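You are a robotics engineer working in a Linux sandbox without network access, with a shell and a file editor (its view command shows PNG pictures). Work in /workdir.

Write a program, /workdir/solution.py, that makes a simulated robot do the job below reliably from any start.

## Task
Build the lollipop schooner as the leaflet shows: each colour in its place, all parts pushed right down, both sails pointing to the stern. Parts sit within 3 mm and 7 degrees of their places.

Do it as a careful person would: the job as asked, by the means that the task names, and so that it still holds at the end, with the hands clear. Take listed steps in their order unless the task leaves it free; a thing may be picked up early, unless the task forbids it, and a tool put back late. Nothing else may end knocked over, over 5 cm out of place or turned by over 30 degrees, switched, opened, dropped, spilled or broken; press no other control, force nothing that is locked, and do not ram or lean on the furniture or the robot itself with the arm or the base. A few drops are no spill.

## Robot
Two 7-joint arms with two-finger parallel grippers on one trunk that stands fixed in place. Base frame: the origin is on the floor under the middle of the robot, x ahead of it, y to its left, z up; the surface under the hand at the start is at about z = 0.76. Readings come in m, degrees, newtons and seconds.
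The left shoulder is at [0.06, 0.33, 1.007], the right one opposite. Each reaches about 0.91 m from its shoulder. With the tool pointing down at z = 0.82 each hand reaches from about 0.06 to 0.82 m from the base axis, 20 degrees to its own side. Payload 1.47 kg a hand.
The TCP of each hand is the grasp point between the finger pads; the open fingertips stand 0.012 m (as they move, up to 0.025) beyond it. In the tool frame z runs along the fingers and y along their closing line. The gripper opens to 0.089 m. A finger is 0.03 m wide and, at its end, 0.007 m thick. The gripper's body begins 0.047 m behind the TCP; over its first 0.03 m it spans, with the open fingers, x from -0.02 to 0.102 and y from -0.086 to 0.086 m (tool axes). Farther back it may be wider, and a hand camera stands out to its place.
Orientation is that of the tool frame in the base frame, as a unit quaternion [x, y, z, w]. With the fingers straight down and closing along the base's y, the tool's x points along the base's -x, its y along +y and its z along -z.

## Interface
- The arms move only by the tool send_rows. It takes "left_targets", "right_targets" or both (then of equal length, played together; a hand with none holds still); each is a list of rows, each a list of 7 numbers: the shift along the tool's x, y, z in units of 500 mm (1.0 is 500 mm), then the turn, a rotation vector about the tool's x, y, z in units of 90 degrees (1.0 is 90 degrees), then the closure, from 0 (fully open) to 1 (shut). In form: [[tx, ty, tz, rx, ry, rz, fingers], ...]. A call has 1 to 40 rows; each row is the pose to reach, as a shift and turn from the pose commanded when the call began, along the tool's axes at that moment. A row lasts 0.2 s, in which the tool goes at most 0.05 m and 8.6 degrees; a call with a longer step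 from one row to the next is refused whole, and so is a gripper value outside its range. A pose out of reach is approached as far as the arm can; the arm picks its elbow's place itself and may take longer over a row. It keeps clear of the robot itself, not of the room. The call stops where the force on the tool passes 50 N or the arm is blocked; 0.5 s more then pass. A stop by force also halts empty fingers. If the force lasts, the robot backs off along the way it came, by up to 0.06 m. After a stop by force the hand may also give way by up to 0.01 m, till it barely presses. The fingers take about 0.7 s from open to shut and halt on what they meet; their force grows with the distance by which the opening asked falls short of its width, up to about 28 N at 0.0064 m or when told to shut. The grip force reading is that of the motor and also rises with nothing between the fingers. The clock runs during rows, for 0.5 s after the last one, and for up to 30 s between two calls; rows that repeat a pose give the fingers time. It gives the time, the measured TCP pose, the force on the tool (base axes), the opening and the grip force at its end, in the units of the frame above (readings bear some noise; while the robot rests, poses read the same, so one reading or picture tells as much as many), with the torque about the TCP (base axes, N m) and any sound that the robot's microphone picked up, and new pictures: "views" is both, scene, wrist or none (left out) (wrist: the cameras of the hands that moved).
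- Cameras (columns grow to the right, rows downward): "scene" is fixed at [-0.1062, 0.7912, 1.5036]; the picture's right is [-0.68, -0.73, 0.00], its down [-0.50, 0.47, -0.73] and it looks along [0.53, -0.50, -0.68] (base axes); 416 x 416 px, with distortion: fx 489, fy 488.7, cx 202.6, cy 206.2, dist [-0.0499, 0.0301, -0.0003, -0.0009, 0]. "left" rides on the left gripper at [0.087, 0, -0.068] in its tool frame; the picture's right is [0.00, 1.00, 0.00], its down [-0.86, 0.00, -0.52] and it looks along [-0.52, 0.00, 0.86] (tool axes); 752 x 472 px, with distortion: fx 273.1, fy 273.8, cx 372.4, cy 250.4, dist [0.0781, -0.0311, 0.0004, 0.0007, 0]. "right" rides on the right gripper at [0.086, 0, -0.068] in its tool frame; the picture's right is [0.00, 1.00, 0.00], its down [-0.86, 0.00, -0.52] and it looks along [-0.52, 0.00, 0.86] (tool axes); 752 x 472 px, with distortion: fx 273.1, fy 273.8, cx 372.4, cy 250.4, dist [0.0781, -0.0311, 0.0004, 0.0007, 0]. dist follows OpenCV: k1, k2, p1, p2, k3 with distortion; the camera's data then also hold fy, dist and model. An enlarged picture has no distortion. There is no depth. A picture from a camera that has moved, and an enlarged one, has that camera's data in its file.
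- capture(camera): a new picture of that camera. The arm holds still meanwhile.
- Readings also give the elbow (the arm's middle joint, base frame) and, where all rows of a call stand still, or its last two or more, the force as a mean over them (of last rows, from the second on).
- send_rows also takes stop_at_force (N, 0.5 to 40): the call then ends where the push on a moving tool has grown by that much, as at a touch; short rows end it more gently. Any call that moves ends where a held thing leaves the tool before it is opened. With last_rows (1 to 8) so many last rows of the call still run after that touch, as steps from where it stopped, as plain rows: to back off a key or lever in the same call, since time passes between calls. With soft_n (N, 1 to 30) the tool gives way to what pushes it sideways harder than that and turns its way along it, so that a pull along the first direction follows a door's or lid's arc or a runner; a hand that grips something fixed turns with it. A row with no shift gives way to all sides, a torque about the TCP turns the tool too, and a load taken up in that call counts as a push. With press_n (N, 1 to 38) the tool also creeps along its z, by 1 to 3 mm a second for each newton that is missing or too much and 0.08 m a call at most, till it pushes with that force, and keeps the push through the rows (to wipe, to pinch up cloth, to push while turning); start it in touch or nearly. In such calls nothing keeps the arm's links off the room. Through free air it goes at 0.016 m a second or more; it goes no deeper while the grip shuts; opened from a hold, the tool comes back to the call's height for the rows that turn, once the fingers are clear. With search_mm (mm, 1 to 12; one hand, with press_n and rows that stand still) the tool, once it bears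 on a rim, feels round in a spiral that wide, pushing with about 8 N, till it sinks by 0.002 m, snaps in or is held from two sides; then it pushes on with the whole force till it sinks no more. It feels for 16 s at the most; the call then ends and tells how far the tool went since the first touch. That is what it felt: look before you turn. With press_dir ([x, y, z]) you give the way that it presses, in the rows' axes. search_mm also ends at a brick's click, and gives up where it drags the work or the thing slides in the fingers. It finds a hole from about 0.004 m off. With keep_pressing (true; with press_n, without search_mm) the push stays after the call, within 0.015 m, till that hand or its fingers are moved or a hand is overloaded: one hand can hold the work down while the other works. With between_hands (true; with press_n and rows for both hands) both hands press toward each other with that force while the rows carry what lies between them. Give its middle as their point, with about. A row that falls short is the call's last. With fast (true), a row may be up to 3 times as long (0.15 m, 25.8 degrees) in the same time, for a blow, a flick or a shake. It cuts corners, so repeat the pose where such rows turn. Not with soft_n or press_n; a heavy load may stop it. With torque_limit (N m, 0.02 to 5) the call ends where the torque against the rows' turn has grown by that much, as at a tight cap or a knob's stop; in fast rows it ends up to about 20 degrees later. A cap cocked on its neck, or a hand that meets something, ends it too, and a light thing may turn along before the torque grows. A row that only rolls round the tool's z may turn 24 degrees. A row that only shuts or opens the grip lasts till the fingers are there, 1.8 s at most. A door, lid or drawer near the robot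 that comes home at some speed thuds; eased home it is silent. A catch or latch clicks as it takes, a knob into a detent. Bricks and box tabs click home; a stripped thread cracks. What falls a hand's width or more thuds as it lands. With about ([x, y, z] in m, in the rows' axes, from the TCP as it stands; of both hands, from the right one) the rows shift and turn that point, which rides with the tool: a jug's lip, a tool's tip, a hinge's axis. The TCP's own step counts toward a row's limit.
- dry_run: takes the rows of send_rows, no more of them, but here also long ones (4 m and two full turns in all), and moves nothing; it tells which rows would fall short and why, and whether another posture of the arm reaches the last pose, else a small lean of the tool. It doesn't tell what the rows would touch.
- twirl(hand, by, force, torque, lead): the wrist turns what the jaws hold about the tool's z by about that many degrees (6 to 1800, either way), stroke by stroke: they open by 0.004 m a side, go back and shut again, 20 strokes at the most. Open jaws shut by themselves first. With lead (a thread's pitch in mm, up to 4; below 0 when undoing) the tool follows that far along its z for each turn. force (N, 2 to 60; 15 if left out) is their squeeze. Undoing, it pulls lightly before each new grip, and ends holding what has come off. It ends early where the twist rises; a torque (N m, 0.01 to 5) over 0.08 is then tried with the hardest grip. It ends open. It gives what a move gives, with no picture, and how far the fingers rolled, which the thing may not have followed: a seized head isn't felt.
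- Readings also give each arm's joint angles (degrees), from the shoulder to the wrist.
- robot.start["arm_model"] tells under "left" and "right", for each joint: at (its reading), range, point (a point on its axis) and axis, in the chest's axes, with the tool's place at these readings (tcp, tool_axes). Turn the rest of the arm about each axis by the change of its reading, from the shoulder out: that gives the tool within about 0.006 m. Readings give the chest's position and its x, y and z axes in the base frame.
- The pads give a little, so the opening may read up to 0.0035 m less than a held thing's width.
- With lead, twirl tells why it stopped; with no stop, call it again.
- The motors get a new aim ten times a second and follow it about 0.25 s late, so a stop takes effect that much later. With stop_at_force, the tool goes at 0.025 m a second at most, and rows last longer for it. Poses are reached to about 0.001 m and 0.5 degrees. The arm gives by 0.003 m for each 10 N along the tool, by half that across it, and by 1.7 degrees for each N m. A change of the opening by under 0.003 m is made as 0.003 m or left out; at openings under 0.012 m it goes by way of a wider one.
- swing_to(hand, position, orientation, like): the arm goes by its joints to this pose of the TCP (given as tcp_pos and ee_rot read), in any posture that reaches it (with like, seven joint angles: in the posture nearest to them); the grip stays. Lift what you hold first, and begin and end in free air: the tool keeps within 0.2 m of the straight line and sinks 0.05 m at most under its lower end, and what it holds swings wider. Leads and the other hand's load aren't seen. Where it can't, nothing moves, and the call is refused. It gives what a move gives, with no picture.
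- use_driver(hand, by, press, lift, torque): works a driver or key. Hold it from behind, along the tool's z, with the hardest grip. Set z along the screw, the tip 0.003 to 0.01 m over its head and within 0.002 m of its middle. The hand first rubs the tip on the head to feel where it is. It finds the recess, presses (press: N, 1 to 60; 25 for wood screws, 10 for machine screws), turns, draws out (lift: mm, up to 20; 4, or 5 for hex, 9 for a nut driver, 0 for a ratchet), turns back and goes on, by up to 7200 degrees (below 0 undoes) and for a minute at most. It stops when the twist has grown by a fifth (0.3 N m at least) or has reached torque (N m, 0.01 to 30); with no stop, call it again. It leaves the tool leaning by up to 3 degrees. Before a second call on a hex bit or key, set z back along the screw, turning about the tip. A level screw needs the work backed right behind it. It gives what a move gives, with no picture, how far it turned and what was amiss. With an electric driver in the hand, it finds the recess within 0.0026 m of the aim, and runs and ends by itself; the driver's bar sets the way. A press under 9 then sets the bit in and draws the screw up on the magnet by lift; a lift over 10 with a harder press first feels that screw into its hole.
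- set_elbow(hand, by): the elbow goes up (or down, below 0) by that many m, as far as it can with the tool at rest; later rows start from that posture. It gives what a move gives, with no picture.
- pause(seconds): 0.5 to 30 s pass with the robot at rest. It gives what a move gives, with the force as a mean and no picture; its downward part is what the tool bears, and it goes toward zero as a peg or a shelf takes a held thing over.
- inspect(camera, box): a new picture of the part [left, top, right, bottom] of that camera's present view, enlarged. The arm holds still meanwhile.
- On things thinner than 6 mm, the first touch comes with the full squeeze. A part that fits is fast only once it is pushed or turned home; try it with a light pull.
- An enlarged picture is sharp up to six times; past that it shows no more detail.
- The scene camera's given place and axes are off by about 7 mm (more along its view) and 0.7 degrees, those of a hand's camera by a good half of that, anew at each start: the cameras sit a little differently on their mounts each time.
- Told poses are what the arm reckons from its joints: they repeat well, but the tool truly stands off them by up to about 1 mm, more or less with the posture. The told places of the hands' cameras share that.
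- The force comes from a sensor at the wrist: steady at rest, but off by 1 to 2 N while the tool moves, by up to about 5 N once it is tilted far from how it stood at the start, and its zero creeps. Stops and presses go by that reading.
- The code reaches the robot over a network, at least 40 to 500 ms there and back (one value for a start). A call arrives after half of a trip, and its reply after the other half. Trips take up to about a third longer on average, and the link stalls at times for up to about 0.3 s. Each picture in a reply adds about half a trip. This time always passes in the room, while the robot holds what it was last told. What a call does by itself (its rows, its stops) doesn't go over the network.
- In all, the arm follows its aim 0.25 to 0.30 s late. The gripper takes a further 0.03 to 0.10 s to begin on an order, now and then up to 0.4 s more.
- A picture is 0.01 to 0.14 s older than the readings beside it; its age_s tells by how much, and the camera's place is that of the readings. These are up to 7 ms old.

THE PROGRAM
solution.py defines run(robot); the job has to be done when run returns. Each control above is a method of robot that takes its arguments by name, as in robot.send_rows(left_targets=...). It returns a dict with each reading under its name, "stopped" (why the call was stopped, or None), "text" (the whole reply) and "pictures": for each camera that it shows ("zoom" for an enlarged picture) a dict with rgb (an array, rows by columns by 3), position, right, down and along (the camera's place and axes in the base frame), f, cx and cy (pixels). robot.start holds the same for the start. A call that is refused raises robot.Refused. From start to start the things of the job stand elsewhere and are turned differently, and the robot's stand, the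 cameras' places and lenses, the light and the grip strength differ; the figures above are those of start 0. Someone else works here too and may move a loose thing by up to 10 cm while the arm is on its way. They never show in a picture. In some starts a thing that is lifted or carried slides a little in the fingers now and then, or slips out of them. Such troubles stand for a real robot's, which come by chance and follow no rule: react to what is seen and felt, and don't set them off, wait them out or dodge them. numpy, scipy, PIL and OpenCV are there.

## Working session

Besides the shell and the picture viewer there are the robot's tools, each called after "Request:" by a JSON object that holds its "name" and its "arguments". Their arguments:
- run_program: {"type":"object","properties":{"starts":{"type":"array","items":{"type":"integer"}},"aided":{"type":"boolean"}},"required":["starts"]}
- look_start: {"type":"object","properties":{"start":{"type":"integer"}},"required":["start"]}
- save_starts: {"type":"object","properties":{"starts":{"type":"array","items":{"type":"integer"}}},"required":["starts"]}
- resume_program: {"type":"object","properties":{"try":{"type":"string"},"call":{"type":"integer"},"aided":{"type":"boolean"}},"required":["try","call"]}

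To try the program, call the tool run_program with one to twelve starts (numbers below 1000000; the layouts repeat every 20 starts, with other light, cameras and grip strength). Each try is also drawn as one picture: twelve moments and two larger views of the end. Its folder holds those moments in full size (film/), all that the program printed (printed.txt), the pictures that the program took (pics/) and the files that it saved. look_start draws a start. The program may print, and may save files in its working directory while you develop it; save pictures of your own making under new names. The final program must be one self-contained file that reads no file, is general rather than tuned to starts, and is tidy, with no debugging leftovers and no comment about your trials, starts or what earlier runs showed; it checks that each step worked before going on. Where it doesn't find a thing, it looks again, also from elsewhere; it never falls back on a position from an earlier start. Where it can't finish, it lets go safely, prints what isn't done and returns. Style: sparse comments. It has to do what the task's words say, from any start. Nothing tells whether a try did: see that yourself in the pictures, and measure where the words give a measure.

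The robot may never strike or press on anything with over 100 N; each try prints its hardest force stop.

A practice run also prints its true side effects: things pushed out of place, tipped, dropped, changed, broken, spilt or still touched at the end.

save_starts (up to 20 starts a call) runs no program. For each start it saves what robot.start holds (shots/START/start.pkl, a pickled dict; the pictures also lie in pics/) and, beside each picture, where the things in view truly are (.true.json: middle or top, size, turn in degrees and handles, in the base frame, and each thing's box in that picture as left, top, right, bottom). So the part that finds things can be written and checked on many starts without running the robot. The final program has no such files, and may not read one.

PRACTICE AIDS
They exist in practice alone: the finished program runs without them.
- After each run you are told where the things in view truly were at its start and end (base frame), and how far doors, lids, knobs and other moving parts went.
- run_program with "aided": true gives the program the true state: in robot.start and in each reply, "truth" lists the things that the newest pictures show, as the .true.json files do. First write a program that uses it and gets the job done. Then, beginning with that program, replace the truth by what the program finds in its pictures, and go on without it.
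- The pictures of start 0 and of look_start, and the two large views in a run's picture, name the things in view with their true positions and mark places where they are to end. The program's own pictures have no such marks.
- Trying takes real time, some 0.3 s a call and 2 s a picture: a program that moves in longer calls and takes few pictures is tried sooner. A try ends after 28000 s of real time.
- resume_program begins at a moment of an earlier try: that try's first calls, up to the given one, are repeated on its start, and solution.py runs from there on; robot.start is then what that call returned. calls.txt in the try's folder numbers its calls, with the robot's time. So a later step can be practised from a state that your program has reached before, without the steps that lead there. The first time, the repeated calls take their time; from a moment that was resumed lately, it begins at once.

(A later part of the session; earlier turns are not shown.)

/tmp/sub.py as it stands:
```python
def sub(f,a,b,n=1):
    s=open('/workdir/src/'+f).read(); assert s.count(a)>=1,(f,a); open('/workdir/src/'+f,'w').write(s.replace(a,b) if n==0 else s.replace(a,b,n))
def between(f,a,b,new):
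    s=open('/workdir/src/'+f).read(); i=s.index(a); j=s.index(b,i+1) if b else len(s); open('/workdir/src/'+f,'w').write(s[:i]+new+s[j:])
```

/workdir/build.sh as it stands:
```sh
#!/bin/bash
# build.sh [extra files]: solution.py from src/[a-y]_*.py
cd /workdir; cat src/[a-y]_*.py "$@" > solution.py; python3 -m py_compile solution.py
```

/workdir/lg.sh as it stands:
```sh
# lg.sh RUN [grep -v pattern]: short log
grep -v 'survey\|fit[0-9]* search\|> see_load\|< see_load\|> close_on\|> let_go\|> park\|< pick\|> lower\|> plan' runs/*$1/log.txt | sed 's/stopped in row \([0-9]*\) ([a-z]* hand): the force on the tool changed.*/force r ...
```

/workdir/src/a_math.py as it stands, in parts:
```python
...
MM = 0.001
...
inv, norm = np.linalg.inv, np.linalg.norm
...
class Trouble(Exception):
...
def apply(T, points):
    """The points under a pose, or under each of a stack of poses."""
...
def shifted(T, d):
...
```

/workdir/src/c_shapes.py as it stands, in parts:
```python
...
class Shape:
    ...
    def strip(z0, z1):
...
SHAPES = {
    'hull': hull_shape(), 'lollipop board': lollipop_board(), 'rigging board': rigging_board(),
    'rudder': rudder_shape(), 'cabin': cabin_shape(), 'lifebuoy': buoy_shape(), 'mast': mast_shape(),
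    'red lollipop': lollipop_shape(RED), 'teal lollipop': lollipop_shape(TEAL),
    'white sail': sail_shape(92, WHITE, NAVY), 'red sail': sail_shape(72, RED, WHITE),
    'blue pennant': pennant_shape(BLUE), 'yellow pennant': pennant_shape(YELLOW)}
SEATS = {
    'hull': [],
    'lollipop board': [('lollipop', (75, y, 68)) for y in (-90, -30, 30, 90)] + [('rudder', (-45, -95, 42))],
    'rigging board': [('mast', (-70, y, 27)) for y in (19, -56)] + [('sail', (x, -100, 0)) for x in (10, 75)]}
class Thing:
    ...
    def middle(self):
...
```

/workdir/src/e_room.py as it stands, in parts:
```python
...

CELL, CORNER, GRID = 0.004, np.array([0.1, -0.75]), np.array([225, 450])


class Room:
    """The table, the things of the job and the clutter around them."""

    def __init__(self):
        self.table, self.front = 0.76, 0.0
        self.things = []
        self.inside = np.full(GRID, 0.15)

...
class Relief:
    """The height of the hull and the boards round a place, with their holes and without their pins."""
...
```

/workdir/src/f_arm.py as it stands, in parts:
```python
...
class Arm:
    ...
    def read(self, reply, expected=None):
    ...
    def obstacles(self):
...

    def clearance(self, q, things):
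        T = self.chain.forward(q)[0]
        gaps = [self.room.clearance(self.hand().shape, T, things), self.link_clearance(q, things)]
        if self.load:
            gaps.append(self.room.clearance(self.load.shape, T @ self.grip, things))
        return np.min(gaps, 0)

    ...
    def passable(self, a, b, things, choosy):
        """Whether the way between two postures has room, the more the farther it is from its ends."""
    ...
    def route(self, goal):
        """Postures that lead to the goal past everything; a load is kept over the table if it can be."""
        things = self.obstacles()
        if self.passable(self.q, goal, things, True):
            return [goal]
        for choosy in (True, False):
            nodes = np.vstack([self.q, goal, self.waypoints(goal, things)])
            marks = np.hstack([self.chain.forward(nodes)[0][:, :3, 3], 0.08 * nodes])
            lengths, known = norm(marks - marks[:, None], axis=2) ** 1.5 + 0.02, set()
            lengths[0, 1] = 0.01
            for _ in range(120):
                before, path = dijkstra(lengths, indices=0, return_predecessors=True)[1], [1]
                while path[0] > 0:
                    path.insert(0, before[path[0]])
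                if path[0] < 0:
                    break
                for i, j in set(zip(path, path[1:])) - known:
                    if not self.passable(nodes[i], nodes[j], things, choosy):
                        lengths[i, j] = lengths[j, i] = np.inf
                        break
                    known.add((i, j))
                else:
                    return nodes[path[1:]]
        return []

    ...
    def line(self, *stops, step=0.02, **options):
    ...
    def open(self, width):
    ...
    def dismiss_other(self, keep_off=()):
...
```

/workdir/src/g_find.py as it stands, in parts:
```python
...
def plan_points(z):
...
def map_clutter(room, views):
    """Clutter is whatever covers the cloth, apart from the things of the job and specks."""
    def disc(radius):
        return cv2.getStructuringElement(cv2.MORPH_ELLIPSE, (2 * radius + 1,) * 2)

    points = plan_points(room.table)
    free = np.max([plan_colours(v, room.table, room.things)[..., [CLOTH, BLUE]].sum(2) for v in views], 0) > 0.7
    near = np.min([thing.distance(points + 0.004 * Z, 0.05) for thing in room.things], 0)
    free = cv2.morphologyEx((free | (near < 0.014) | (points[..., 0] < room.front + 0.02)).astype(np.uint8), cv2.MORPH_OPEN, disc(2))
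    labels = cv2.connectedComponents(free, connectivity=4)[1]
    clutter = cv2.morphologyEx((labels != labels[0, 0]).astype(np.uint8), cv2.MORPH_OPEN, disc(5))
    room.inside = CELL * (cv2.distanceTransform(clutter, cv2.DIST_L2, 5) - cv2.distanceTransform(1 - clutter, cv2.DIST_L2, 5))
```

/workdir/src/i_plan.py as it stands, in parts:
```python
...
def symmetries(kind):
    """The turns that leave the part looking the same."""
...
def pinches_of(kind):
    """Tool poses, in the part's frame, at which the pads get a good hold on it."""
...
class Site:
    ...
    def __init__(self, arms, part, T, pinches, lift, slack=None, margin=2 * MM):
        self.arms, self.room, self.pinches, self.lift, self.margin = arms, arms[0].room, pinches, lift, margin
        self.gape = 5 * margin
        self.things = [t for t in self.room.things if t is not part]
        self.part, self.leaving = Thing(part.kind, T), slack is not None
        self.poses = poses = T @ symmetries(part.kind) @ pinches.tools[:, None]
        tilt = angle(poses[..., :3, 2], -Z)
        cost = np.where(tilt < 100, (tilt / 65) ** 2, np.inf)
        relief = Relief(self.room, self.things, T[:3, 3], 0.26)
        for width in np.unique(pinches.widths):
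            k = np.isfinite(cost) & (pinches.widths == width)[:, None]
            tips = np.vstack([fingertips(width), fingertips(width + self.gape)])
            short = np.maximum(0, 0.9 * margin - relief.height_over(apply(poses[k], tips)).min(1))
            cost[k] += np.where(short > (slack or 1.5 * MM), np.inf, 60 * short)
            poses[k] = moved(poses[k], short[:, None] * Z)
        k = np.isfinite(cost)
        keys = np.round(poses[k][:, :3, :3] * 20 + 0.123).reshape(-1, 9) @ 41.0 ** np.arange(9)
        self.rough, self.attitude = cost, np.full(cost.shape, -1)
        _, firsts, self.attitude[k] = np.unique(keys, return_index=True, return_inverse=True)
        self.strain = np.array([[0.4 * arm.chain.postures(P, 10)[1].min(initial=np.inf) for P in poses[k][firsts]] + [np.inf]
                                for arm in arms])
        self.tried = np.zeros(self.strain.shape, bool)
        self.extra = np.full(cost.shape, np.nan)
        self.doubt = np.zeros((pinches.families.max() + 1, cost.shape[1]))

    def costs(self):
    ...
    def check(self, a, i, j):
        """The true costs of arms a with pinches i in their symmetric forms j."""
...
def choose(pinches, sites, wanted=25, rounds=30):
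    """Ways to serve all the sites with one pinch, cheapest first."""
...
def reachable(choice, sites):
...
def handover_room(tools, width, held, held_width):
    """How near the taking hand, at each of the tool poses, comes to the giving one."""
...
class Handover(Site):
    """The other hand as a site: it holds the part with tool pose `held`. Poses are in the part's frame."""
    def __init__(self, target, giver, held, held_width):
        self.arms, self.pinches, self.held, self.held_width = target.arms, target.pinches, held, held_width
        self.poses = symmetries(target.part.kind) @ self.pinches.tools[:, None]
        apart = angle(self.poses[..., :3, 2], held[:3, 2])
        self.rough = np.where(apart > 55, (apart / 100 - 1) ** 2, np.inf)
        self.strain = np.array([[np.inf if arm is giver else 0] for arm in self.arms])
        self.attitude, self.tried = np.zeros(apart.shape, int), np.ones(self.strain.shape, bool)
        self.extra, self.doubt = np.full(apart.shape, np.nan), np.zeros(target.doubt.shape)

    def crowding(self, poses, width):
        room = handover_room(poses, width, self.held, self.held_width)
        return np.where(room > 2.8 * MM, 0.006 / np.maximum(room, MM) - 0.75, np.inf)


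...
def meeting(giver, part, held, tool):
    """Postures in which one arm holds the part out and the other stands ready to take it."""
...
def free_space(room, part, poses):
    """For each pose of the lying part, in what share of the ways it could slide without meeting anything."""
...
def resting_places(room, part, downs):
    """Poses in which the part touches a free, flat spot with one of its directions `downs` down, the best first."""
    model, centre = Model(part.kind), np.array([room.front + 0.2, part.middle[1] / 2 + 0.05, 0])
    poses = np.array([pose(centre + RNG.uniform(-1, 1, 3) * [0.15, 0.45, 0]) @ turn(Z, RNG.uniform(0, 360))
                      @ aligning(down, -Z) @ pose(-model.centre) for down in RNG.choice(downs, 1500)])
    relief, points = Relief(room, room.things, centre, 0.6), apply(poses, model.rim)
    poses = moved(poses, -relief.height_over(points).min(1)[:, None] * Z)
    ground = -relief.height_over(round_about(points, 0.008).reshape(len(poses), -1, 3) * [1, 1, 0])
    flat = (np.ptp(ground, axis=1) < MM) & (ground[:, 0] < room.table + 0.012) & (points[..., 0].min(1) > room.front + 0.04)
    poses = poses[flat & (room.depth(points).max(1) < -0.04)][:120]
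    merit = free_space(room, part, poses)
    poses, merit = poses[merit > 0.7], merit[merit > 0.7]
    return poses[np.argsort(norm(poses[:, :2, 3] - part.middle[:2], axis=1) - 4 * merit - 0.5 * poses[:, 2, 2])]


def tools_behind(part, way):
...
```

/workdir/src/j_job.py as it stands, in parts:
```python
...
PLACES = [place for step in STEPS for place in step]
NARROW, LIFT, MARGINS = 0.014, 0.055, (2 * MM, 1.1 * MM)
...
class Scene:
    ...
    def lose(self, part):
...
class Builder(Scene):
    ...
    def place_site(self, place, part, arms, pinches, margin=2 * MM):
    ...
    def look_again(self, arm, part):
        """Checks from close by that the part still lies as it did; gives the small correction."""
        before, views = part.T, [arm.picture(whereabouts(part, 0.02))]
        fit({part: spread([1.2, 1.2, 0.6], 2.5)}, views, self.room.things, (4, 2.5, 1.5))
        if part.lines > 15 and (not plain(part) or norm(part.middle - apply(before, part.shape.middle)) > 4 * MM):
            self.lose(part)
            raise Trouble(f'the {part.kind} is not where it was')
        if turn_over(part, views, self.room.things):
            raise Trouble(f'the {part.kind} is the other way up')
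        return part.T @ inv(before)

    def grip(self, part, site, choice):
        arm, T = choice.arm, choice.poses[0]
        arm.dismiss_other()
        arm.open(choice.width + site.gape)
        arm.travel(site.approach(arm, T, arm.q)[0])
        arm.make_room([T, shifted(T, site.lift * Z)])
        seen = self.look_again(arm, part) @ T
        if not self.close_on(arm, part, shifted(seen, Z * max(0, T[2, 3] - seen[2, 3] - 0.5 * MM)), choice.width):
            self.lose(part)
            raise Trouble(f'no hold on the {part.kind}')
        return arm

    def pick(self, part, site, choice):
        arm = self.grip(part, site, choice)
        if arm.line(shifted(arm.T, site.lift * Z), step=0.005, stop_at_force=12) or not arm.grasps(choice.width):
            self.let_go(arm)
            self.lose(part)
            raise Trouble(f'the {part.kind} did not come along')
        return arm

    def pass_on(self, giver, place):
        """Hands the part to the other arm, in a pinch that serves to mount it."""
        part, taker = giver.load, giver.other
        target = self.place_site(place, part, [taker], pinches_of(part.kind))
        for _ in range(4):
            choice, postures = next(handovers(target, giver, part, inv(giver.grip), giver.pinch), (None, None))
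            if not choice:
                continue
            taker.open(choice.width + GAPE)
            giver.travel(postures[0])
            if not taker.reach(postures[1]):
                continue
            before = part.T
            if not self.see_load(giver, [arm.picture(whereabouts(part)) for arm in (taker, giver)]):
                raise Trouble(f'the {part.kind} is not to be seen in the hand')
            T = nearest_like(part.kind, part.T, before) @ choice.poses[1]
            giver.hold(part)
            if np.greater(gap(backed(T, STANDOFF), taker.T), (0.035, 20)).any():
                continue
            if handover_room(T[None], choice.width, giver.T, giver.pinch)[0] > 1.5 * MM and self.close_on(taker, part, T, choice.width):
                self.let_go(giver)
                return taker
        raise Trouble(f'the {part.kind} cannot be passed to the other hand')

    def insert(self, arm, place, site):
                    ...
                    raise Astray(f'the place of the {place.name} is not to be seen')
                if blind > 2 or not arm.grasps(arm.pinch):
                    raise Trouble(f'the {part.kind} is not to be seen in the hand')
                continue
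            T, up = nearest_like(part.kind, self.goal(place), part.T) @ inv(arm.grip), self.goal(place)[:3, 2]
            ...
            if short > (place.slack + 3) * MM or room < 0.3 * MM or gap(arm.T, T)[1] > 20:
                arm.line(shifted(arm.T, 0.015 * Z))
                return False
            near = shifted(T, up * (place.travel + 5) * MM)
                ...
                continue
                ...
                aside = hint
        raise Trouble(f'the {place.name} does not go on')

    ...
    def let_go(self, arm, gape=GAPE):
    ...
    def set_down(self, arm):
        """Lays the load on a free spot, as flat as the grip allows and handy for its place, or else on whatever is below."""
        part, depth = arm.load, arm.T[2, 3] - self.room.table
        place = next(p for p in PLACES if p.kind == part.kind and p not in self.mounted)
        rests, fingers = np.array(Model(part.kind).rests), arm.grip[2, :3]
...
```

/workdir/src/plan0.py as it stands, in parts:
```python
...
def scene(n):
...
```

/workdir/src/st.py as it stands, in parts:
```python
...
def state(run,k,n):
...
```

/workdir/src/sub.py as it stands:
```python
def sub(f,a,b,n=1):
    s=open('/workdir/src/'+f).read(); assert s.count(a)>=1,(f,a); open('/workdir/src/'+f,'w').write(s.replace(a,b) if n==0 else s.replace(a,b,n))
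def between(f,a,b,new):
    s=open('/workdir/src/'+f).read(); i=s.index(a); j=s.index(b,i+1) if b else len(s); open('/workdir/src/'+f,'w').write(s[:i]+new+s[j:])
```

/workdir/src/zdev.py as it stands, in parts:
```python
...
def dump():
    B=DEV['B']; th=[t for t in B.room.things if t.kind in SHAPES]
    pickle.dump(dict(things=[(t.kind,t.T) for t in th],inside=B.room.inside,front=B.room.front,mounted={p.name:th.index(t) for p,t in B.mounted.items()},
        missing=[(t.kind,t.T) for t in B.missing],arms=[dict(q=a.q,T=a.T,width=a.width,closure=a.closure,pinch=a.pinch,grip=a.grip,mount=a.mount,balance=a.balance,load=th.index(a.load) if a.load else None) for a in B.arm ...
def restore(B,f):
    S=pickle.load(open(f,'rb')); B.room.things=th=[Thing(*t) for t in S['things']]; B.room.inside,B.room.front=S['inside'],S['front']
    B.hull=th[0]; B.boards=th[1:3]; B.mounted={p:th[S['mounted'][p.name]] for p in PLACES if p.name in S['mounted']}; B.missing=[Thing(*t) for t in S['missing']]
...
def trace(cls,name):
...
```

View /workdir/v/a.jpg

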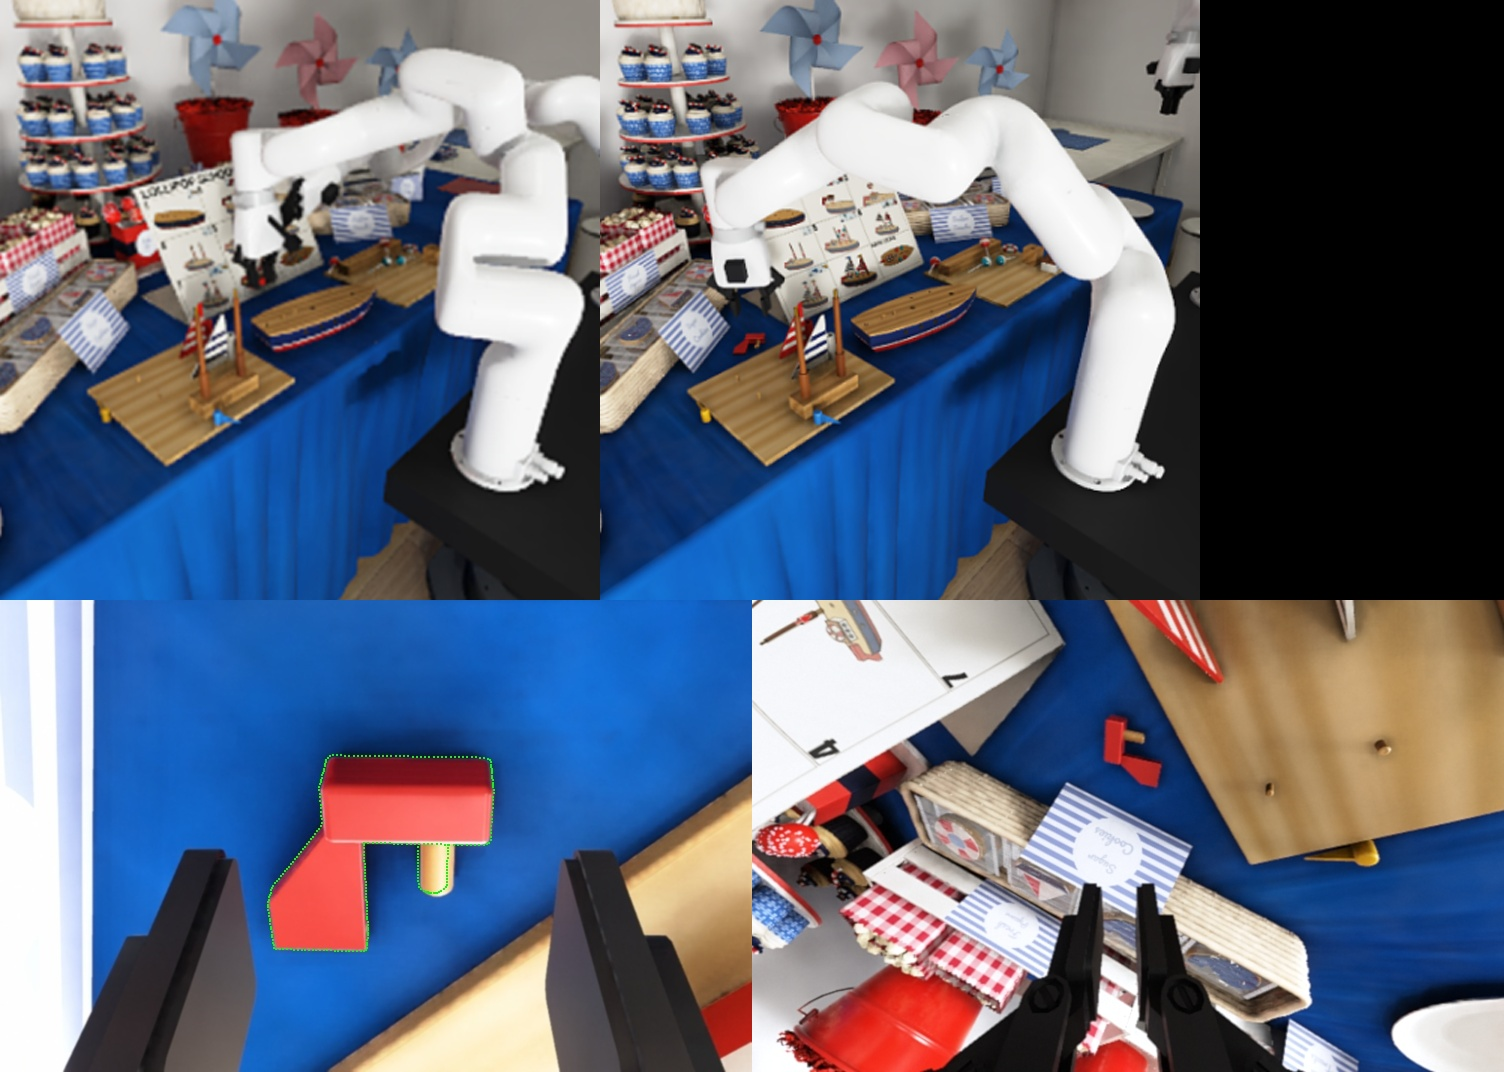

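```bash
cd /workdir && export OMP_NUM_THREADS=1 OPENBLAS_NUM_THREADS=1 && ./build.sh && bash lg.sh 036_start31 | head -30 && cat > /tmp/t30.py <<'E'
exec(open('/workdir/src/st.py').read())
B=state(sys.argv[1],int(sys.argv[2]),int(sys.argv[3])); giver=[a for a in B.arms if a.load][0]; part=giver.load; taker=giver.other
place=[p for p in PLACES if p.kind==part.kind and p not in B.mounted][0]
print(inv(giver.grip).round(3)[:3,:3], inv(giver.grip)[:3,3]*1e3)
target=B.place_site(place,part,[taker],pinches_of(part.kind))
print('target alone',[(round(c.cost,1),round(c.width*1e3)) for c in choose(target.pinches,[target])[:8]])
for k in range(3):
    H=Handover(target,giver,inv(giver.grip),giver.pinch); cs=choose(target.pinches,[target,H],8,14)
    print(len(cs),[(round(c.cost,1),round(c.width*1e3),reachable(c,[target]),meeting(giver,part,inv(giver.grip),c.poses[1]) is not None) for c in cs[:8]], np.isfinite(H.extra).sum(),(~np.isnan(H.extra)).sum())
E
python3 /tmp/t30.py 036_start31 42 31; python3 /tmp/t30.py 036_start33 52 33
```

```text
 34 50 < plan 6.13 right cost 1.7 w38 tilts [7] at[-6. 21.9 16. ] 
 34 50 > mount rudder rudder right cost 1.7 w38 tilts [7] at[-6. 21.9 16. ]
 34 50 > pick rudder right cost 1.7 w38 tilts [7] at[-6. 21.9 16. ]
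 35 81 < park True 
 39 87 fit5 look_again rudder sup 0.69/260 moved[ 0.9 0.1 -0.4] 1.8deg err[ 0.4 -0.3 -0.4] tilt 84/84
 41 92 < close_on True width 38.5
 42 95 > pass_on right rudder
 42 95 TROUBLE the rudder cannot be passed to the other hand
 42 95 > recover 
 44 103 > set_down right
 44 103 < plan 5.88 right cost 1.4 w38 tilts [6] at[-6. 19.9 16. ] 
 47 116 STOP send_rows force row 13
 49 119 > locate rudder
 49 119 > look_over [ 450. -210.4 785. ] 0.125 0
 60 137 fit6 look_over lollipop board sup 0.82/1040 moved[0.3 0.4 0.7] 0.2deg err[-0. 0.2 1.3] tilt 0/0
 60 137 fit7 look_over cabin sup 0.77/462 moved[0.7 0.4 1.1] 2.0deg err[0.7 0. 1.8] tilt 2/0
 60 137 fit8 look_over teal lollipop sup 0.83/201 moved[-0.1 0. -0.9] 1.5deg err[ 0.9 0.3 -0.4] tilt 89/90
 60 137 fit9 look_over lifebuoy sup 0.71/237 moved[ 0.6 0.4 -0.2] 1.1deg err[ 0.8 0.3 -0.1] tilt 29/29
 60 137 fit10 look_over red lollipop sup 0.80/441 moved[0.1 0.6 0.5] 2.6deg err[-1.1 1.7 1.2] tilt 93/90
 60 137 fit11 look_over teal lollipop sup 0.77/388 moved[-0.2 0.6 0.2] 1.5deg err[-0.5 1.2 -1. ] tilt 3/2
 60 137 < plan 5.93 right cost 1.5 w38 tilts [7] at[-6. 23.9 16. ] 
 60 137 > mount rudder rudder right cost 1.5 w38 tilts [7] at[-6. 23.9 16. ]
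 60 137 > pick rudder right cost 1.5 w38 tilts [7] at[-6. 23.9 16. ]
 60 137 < park True 
 63 147 fit13 look_again rudder sup 0.80/233 moved[ 0.3 0.4 -0.1] 0.7deg err[ 1.4 0.8 -0.4] tilt 84/84
 65 151 < close_on True width 38.5
 66 155 > pass_on right rudder
 72 164 fit14 see_load rudder sup 0.81/293 moved[-1.5 -0.6 0.8] 1.8deg err[-1.4 0.6 0.6] tilt 60/60
 74 168 < close_on True width 14.0
 76 171 < pass_on left 
[[-0. -1.  0.]
 [-0. -0. -1.]
 [ 1. -0. -0.]] [-6.8 22.2 14.8]
target alone [(np.float64(0.6), 14), (np.float64(0.6), 14), (np.float64(0.6), 14), (np.float64(0.6), 14), (np.float64(0.7), 14), (np.float64(0.8), 14), (np.float64(0.8), 14), (np.float64(0.9), 14)]
0 [] 61 1106
0 [] 62 1106
0 [] 3 1106
[[-0.   1.  -0. ]
 [-0.1  0.   1. ]
 [ 1.   0.   0.1]] [ -6.8 -21.9  21.2]
target alone [(np.float64(1.7), 14), (np.float64(1.8), 14), (np.float64(1.9), 14), (np.float64(1.9), 14), (np.float64(1.9), 14), (np.float64(2.0), 14), (np.float64(2.0), 14), (np.float64(2.0), 14)]
0 [] 8 105
0 [] 0 68
0 [] 0 68
```

```bash
cd /workdir && export OMP_NUM_THREADS=1 OPENBLAS_NUM_THREADS=1 && cat > /tmp/t31.py <<'E'
exec(open('/tmp/t30.py').read().split("print('target alone'")[0])
P=target.pinches; H=Handover(target,giver,inv(giver.grip),giver.pinch); print(len(P.costs),{k:len(pinches_of(k).costs) for k in SHAPES if k not in SEATS})
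ok=np.isfinite(H.rough[:,0])&np.isfinite(target.costs()[0,:,0]); print('rough ok',ok.sum()); t0=time.time()
i=np.flatnonzero(ok); r=np.zeros(len(i)); 
for w in np.unique(P.widths):
    k=P.widths[i]==w
    if k.any(): r[k]=handover_room(H.poses[i[k],0],w,H.held,H.held_width)
print(time.time()-t0,[(m,(r>m*MM).sum()) for m in (1.5,2,2.4,2.8,4)])
j=i[r>2*MM]; c=target.check(0*j,j,0*j); print(np.isfinite(c).sum(),sorted((round(x*1e3,1),round(y,1),round(w*1e3)) for x,y,w in zip(r[r>2*MM],c,P.widths[j]) if np.isfinite(y))[::-1][:20])
E
python3 /tmp/t31.py 036_start31 42 31; python3 /tmp/t31.py 036_start33 52 33
```

```text
[[-0. -1.  0.]
 [-0. -0. -1.]
 [ 1. -0. -0.]] [-6.8 22.2 14.8]
11682 {'rudder': 11682, 'cabin': 4854, 'lifebuoy': 9814, 'mast': 1662, 'red lollipop': 1546, 'teal lollipop': 1546, 'white sail': 6510, 'red sail': 5514, 'blue pennant': 6458, 'yellow pennant': 6458}
rough ok 2776
0.6083354949951172 [(1.5, np.int64(196)), (2, np.int64(194)), (2.4, np.int64(188)), (2.8, np.int64(168)), (4, np.int64(120))]
12 [(np.float64(2.7), np.float64(1.2), 14), (np.float64(2.7), np.float64(1.2), 14), (np.float64(2.7), np.float64(1.0), 14), (np.float64(2.7), np.float64(1.0), 14), (np.float64(2.7), np.float64(0.3), 14), (np.float64(2.7), np.float64(0.3), 14), (np.float64(2.7), np.float64(0.0), 14), (np.float64(2.7), np.float64(0.0), 14), (np.float64(2.7), np.float64(0.0), 14), (np.float64(2.7), np.float64(0.0), 14), (np.float64(2.7), np.float64(0.0), 14), (np.float64(2.7), np.float64(0.0), 14)]
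[[-0.   1.  -0. ]
 [-0.1  0.   1. ]
 [ 1.   0.   0.1]] [ -6.8 -21.9  21.2]
11682 {'rudder': 11682, 'cabin': 4854, 'lifebuoy': 9814, 'mast': 1662, 'red lollipop': 1546, 'teal lollipop': 1546, 'white sail': 6510, 'red sail': 5514, 'blue pennant': 6458, 'yellow pennant': 6458}
rough ok 558
0.2160475254058838 [(1.5, np.int64(94)), (2, np.int64(88)), (2.4, np.int64(86)), (2.8, np.int64(78)), (4, np.int64(74))]
0 []
```

```bash
cd /workdir && grep -n "REFUSED\|STOP" runs/036_start33/log.txt | head -8 | cut -c1-330; grep -c REFUSED runs/036_start*/log.txt; grep -h -B3 -A3 REFUSED runs/036_start{25,27,29,30,31}/log.txt | cut -c1-150 | head -60; cat > /tmp/t32.py <<'E'
exec(open('/workdir/src/st.py').read())
B=state('036_start33',52,33)
for a in B.arms: print(a.side,np.degrees(a.q),a.T[:3,3]*1e3,a.T[:3,2])
E
python3 /tmp/t32.py
```

```text
44:  58   118     REFUSED swing_to it found no way there; nothing moved
45:  60   120     REFUSED swing_to it found no way there; nothing moved
46:  61   120     REFUSED swing_to it found no way there; nothing moved
47:  62   123     STOP send_rows stopped in row 15 (left hand): the force on the tool changed by as much as was asked (hand on the other arm); the commanded pose now lies on the row's {'stop_at_force': 8}
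48:  63   123     REFUSED swing_to it found no way there; nothing moved
49:  64   126     STOP send_rows stopped in row 5 (left hand): the force on the tool changed by as much as was asked (hand on the other arm); the commanded pose now lies on the row's  {'stop_at_force': 8}
52:  71   142     STOP send_rows stopped in row 12 (left hand): the force on the tool changed by as much as was asked; the commanded pose now lies on the row's line, as far along as t {'stop_at_force': 3}
67:  88   168       STOP send_rows stopped in row 11 (left hand): the force on the tool changed by as much as was asked; the commanded pose now lies on the row's line, as far along as t {'stop_at_force': 4}
runs/036_start25/log.txt:3
runs/036_start27/log.txt:0
runs/036_start29/log.txt:0
runs/036_start30/log.txt:0
runs/036_start31/log.txt:0
runs/036_start33/log.txt:4
  39    90   > pick  rudder  right cost 5.0 w38 tilts [38, 45] at[-6.  11.2 30.5]
  39    90     > park left 
  42   100     < park True  cpu 0
  45   106     REFUSED swing_to it found no way there; nothing moved
  47   108     REFUSED swing_to it found no way there; nothing moved
  49   110     REFUSED swing_to it found no way there; nothing moved
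  51   116     fit5 look_again rudder sup 0.80/230 moved[-0.7 -0.5 -0.3] 1.1deg err[-1.8  0.3 -0.6] tilt 84/84
  51   116     > close_on  right rudder  0.038
  53   122     < close_on True width 38.0 cpu 0
left [-115.4   47.4   75.9  160.2  129.7   49.7  156. ] [490.8 385.4 892.8] [ 1.  -0.2 -0. ]
right [ 28.8  47.9  12.8  71.1  70.4  44.8 -34.4] [597.7 238.  949.3] [-0.   0.9 -0.4]
```

```bash
cd /workdir && cat > solution.py <<'E'
def run(robot):
    s = robot.start
    for k in ('left', 'right'):
        print(k, s[k + '_joint angles'], s[k + '_tcp_pos'], s[k + '_ee_rot'], s[k + '_gripper_width'])
    print(s['text'][:300])
E
```

```text
(no output)
```

Request:
{"name": "resume_program", "arguments": {"try": "036_start33", "call": 59}}

```text
start 33: the program ran to its end; ended at 123 s after 0 calls; force stops 0; side effects: boat rudder is still touched; picture: runs/037_start33/film.png
truly, at the start (base frame, m): boat hull middle [0.483, 0.244, 0.789], turned -101.0 degrees; mast middle [0.439, 0.576, 0.867], turned -90.0 degrees; red sail middle [0.585, 0.489, 0.817], turned -90.0 degrees; yellow pennant middle [0.56, 0.699, 0.77], turned 172.0 degrees; mast middle [0.44, 0.501, 0.867], turned -90.0 degrees; white sail middle [0.52, 0.499, 0.817], turned -90.0 degrees; blue pennant middle [0.386, 0.577, 0.779], turned 23.0 degrees; red lollipop middle [0.62, 0.048, 0.782], turned 26.0 degrees; teal lollipop middle [0.543, -0.04, 0.778], turned -10.0 degrees; teal lollipop middle [0.516, -0.121, 0.778], turned 178.0 degrees; red lollipop middle [0.562, -0.098, 0.794], turned -63.0 degrees; white cabin middle [0.415, -0.17, 0.786], turned -80.0 degrees; small lifebuoy middle [0.549, -0.188, 0.775], turned 171.0 degrees; red rudder middle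 [0.469, -0.233, 0.766], turned 145.0 degrees; lollipop board middle [0.512, -0.065, 0.785], turned -90.0 degrees; rigging board middle [0.509, 0.556, 0.782], turned -90.0 degrees
truly, at the end (base frame, m): boat hull middle [0.483, 0.244, 0.789], turned -101.0 degrees; mast middle [0.439, 0.576, 0.867], turned -90.0 degrees; red sail middle [0.585, 0.489, 0.817], turned -90.0 degrees; yellow pennant middle [0.56, 0.699, 0.77], turned 172.0 degrees; mast middle [0.44, 0.501, 0.867], turned -90.0 degrees; white sail middle [0.52, 0.499, 0.817], turned -90.0 degrees; blue pennant middle [0.386, 0.577, 0.779], turned 23.0 degrees; red lollipop middle [0.62, 0.048, 0.782], turned 26.0 degrees; teal lollipop middle [0.543, -0.04, 0.778], turned -10.0 degrees; teal lollipop middle [0.516, -0.121, 0.778], turned 178.0 degrees; red lollipop middle [0.562, -0.098, 0.794], turned -63.0 degrees; white cabin middle [0.415, -0.17, 0.786], turned -80.0 degrees; small lifebuoy middle [0.549, -0.188, 0.775], turned 171.0 degrees; red rudder middle [0.633, 0.308, 0.842], turned 93.0 degrees; schooner leaflet middle [0.77, 0.23, 0.893], turned -90.0 degrees; rigging board middle [0.509, 0.556, 0.782], turned -90.0 degrees
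left [-120.1, -51.8, 104.3, 100.7, 48.6, 74.4, 154.8] [0.5993, 0.3128, 0.8692] [-0.029, 0.999, 0.025, -0.034] 0.0381
right [28.5, 46.0, 12.4, 71.2, 69.3, 45.6, -32.2] [0.5991, 0.233, 0.9697] [0.829, 0.162, 0.078, -0.529] 0.0136
time: 122.5
left_tcp_pos: [0.5993, 0.3128, 0.8692]
left_ee_rot: [-0.029, 0.999, 0.025, -0.034]
left_ft_force: [-1.1, 2.1, -0.7]
left_moment: [-0.18, -0.12, 0.0]
left_gripper_width: 0.0381
left_finger_force: 28.0
left_joint angles: [-120.1, -51.8, 104.3, 100.7, 48.6, 74.4, 154.8]
left_elbow: [0.223,
```

```bash
cd /workdir && export OMP_NUM_THREADS=1 OPENBLAS_NUM_THREADS=1 && python3 - <<'E'
exec(open('/workdir/src/sub.py').read())
sub('e_room.py',"""np.array([225, 450])
""","""np.array([225, 450])
# This far behind its front, the clutter at the back may be this high right up to its sides.
SETBACKS, TOPS = np.array([0.02, 0.05, 0.09, 0.14]), np.array([0.09, 0.145, 0.215, 0.28])


def cell_of(points):
    return tuple(np.moveaxis(np.clip(((points[..., :2] - CORNER) / CELL).astype(int), 0, GRID - 1), -1, 0))
""")
between('e_room.py',"        self.things = []\n","    def clearance(self","""        self.things, self.mishaps = [], []
        self.inside, self.walls = np.full(GRID, 0.15), np.full((*GRID, len(TOPS)), -1.0)

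    def depth(self, points):
        \"\"\"How far inside the clutter's outline the points lie.\"\"\"
        return self.inside[cell_of(points)]

    def ground(self, points):
        \"\"\"Distance from the table and from the clutter, which is taken to rise steeply from where it begins.\"\"\"
        cell, height = cell_of(points), points[..., 2] - self.table
        inside = self.inside[cell]
        slope = np.maximum((height - 0.02 - 2.5 * inside) / 2.7, height - TOPS[-1] - 4 * np.maximum(inside - 0.15, 0))
        return np.min([height, slope, np.maximum(-self.walls[cell], height[..., None] - TOPS).min(-1)], 0)

""")
sub('g_find.py',"""    points = plan_points(room.table)
    free = np.max""","""    def inside(mask):
        return CELL * (cv2.distanceTransform(mask, cv2.DIST_L2, 5) - cv2.distanceTransform(1 - mask, cv2.DIST_L2, 5))

    points = plan_points(room.table)
    free = np.max""")
sub('g_find.py',"""    room.inside = CELL * (cv2.distanceTransform(clutter, cv2.DIST_L2, 5) - cv2.distanceTransform(1 - clutter, cv2.DIST_L2, 5))
""","""    behind = CELL * np.cumsum(clutter * (points[..., 0] > room.front + 0.27), 0)
    room.inside, room.walls = inside(clutter), np.dstack([inside(clutter * (behind > d)) for d in SETBACKS])
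""")
sub('i_plan.py',"""        relief = Relief(self.room, self.things, T[:3, 3], 0.26)
""","""        for D in (inv(mishap) @ poses for mishap in self.room.mishaps):
            cost += 2.5 * np.exp(-(norm(D[..., :3, 3], axis=2) / 0.02) ** 2 - 4 * (4 - np.trace(D, 0, 2, 3)))
        relief = Relief(self.room, self.things, T[:3, 3], 0.26)
""")
sub('i_plan.py',"""        self.poses = symmetries(target.part.kind) @ self.pinches.tools[:, None]
""","""        self.poses, self.margin = symmetries(target.part.kind) @ self.pinches.tools[:, None], target.margin + 0.8 * MM
""")
sub('i_plan.py',"np.where(room > 2.8 * MM, 0.006","np.where(room > self.margin, 0.006")
sub('i_plan.py',"""    poses = poses[flat & (room.depth(points).max(1) < -0.04)][:120]
    merit = free_space(room, part, poses)
    poses, merit = poses[merit > 0.7], merit[merit > 0.7]
    return poses[np.argsort(norm(poses[:, :2, 3] - part.middle[:2], axis=1) - 4 * merit - 0.5 * poses[:, 2, 2])]
""","""    poses = poses[flat & (room.depth(points).max(1) < -0.04)][:120]
    merit = free_space(room, part, poses)
    cost = norm(poses[:, :2, 3] - part.middle[:2], axis=1) - 4 * merit - 0.5 * poses[:, 2, 2]
    cost += 12 * np.maximum(room.depth(poses[:, :3, 3]), -0.13)
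    return poses[merit > 0.7][np.argsort(cost[merit > 0.7])]
""")
sub('f_arm.py',"""        things = self.obstacles()
        if self.passable(""","""        things = self.obstacles()
        if self.clearance([goal], things)[0] <= 0:
            return []
        if self.passable(""")
sub('j_job.py',"""            self.lose(part)
            raise Trouble(f'no hold on""","""            self.room.mishaps.append(T)
            self.lose(part)
            raise Trouble(f'no hold on""")
sub('j_job.py',"""            self.let_go(arm)
            self.lose(part)
            raise Trouble(f'the {part.kind} did not come along')""","""            self.room.mishaps.append(choice.poses[0])
            self.let_go(arm)
            self.lose(part)
            raise Trouble(f'the {part.kind} did not come along')""")
sub('j_job.py',"""        target = self.place_site(place, part, [taker], pinches_of(part.kind))
        for _ in range(4):
""","""        for margin in np.repeat(MARGINS, (2, 3)):
            target = self.place_site(place, part, [taker], pinches_of(part.kind), margin)
""")
sub('j_job.py',"""                arm.line(shifted(arm.T, 0.015 * Z))
                return False""","""                self.room.mishaps.append(T)
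                arm.line(shifted(arm.T, 0.015 * Z))
                return False""")
sub('j_job.py',"""        raise Trouble(f'the {place.name} does not go on')""","""        self.room.mishaps.append(misses[0])
        raise Trouble(f'the {place.name} does not go on')""")
sub('j_job.py',"""        part, depth = arm.load, arm.T[2, 3] - self.room.table
""","""        arm.dismiss_other()
        part, depth = arm.load, arm.T[2, 3] - self.room.table
""")
sub('zdev.py',"inside=B.room.inside,","inside=B.room.inside,walls=B.room.walls.astype('f2'),mishaps=B.room.mishaps,")
sub('zdev.py',"B.room.inside,B.room.front=S['inside'],S['front']","B.room.inside,B.room.front=S['inside'],S['front']; B.room.walls=S.get('walls',B.room.walls)")
sub('st.py',"B.room.inside,B.room.front=S['inside'],S['front']","B.room.inside,B.room.front=S['inside'],S['front']; B.room.walls=S['walls'].astype(float) if 'walls' in S else np.full((*GRID,4),-1.0); B.room.mishaps=S.get('mishaps',[])")
E
cat src/e_room.py | head -40; grep -n "\.find(" src/[a-y]_*.py; ./build.sh; cat > /tmp/t33.py <<'E'
exec(open('/workdir/src/st.py').read())
ims=[]
for n in (33,25,29):
    B=scene(n); room=B.room; H=np.zeros(GRID)
    for z in np.arange(0.005,0.4,0.01): H+=0.01*(room.ground(plan_points(0.76+z))<=0)
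    im=cv2.applyColorMap((H/0.4*255).astype('uint8'),cv2.COLORMAP_TURBO)
    for t in room.things: 
        c=cell_of(apply(t.T,t.shape.cloud)); im[c]=255
    ims.append(cv2.resize(im[::-1,::-1],None,fx=2,fy=2,interpolation=0))
cv2.imwrite('/workdir/v/a.jpg',np.vstack(ims))
E
python3 /tmp/t33.py
```

```text
# ---------------------------------------------------------------- the room

CELL, CORNER, GRID = 0.004, np.array([0.1, -0.75]), np.array([225, 450])
# This far behind its front, the clutter at the back may be this high right up to its sides.
SETBACKS, TOPS = np.array([0.02, 0.05, 0.09, 0.14]), np.array([0.09, 0.145, 0.215, 0.28])


def cell_of(points):
    return tuple(np.moveaxis(np.clip(((points[..., :2] - CORNER) / CELL).astype(int), 0, GRID - 1), -1, 0))


class Room:
    """The table, the things of the job and the clutter around them."""

    def __init__(self):
        self.table, self.front = 0.76, 0.0
        self.things, self.mishaps = [], []
        self.inside, self.walls = np.full(GRID, 0.15), np.full((*GRID, len(TOPS)), -1.0)

    def depth(self, points):
        """How far inside the clutter's outline the points lie."""
        return self.inside[cell_of(points)]

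    def ground(self, points):
        """Distance from the table and from the clutter, which is taken to rise steeply from where it begins."""
        cell, height = cell_of(points), points[..., 2] - self.table
        inside = self.inside[cell]
        slope = np.maximum((height - 0.02 - 2.5 * inside) / 2.7, height - TOPS[-1] - 4 * np.maximum(inside - 0.15, 0))
        return np.min([height, slope, np.maximum(-self.walls[cell], height[..., None] - TOPS).min(-1)], 0)

    def clearance(self, shape, poses, things, limit=0.02):
        best = np.clip(self.ground(apply(poses, shape.corners)).min(1), 0, limit)
        k = np.flatnonzero(best > 0)
        best[k] = np.minimum(best[k], clearance(shape, poses[k], things, limit))
        return best

    def find(self, kind):
        return [t for t in self.things if t.kind == kind]
src/j_job.py:145:        found = Search(self.room, views, centre, radius, self.room.things).find([t.kind for t in wanted], wanted)
```

View /workdir/v/a.jpg

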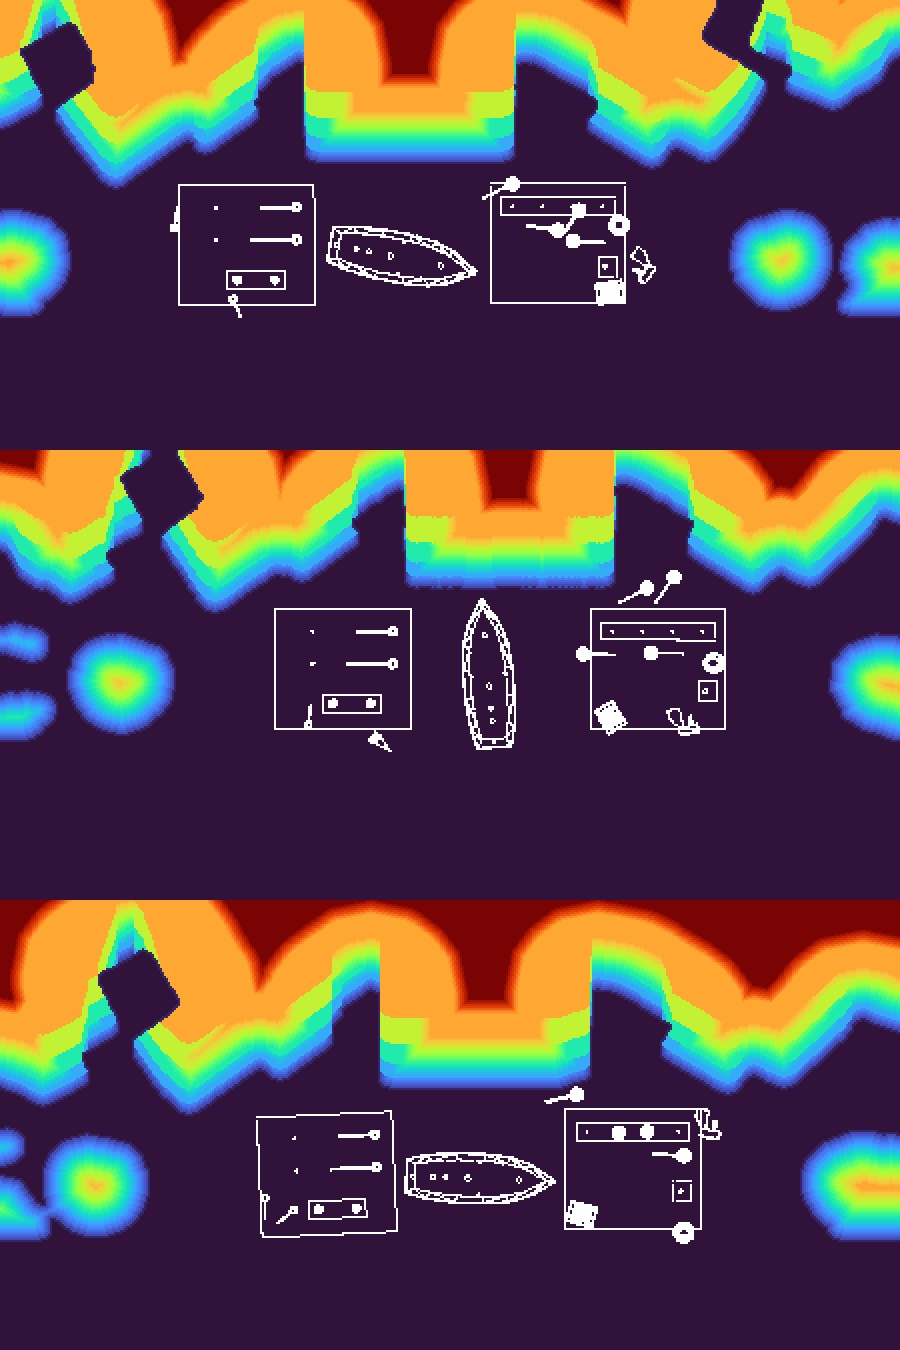

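```bash
cd /workdir && python3 - <<'E'
exec(open('/workdir/src/sub.py').read())
sub('e_room.py',"""
    def find(self, kind):
        return [t for t in self.things if t.kind == kind]
""","")
E
cat > chk.py <<'E'
# chk.py < text: errors of the true end poses against the hull
import re,sys,numpy as np
P={'red rudder':[(-124,0,-11)],'white cabin':[(-57.5,0,17.5)],'small lifebuoy':[(-57.5,0,32)],'mast':[(0,0,71),(102,0,71)],'red lollipop':[(22,33,15),(70,-33,15)],'teal lollipop':[(70,33,15),(22,-33,15)],
'white sail':[(-41.5,0,94)],'red sail':[(102-31.5,0,94)],'blue pennant':[(-16.5,0,160)],'yellow pennant':[(85.5,0,160)]}
for l in sys.stdin:
    it=[(n.strip(),np.array(eval(p))*1e3,float(a)) for n,p,a in re.findall(r'([a-z ]+) middle (\[[^\]]*\]), turned (-?[\d.]+)',l)]
    if not it: continue
    _,h,a=[i for i in it if i[0]=='boat hull'][0]; r=np.radians(a); R=np.array([[np.cos(r),-np.sin(r),0],[np.sin(r),np.cos(r),0],[0,0,1]]); o=h-R@[25,0,0]; o[2]=810
    s=[]
    for n,p,b in it:
        if n in P:
            d=min(((p-o)@R-q for q in P[n]),key=np.linalg.norm); k={'white cabin':180,'small lifebuoy':90}.get(n,360); t=0 if 'mast' in n or 'lolli' in n else (b-a+k/2)%k-k/2
            s.append(f"{n.split()[0][0]}{n.split()[-1][:3]} {np.hypot(*d[:2]):.1f}/{d[2]:.0f}/{t:.0f}")
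    print(len(s),'; '.join(s))
E
./build.sh src/zdev.py
```

```text
(no output)
```

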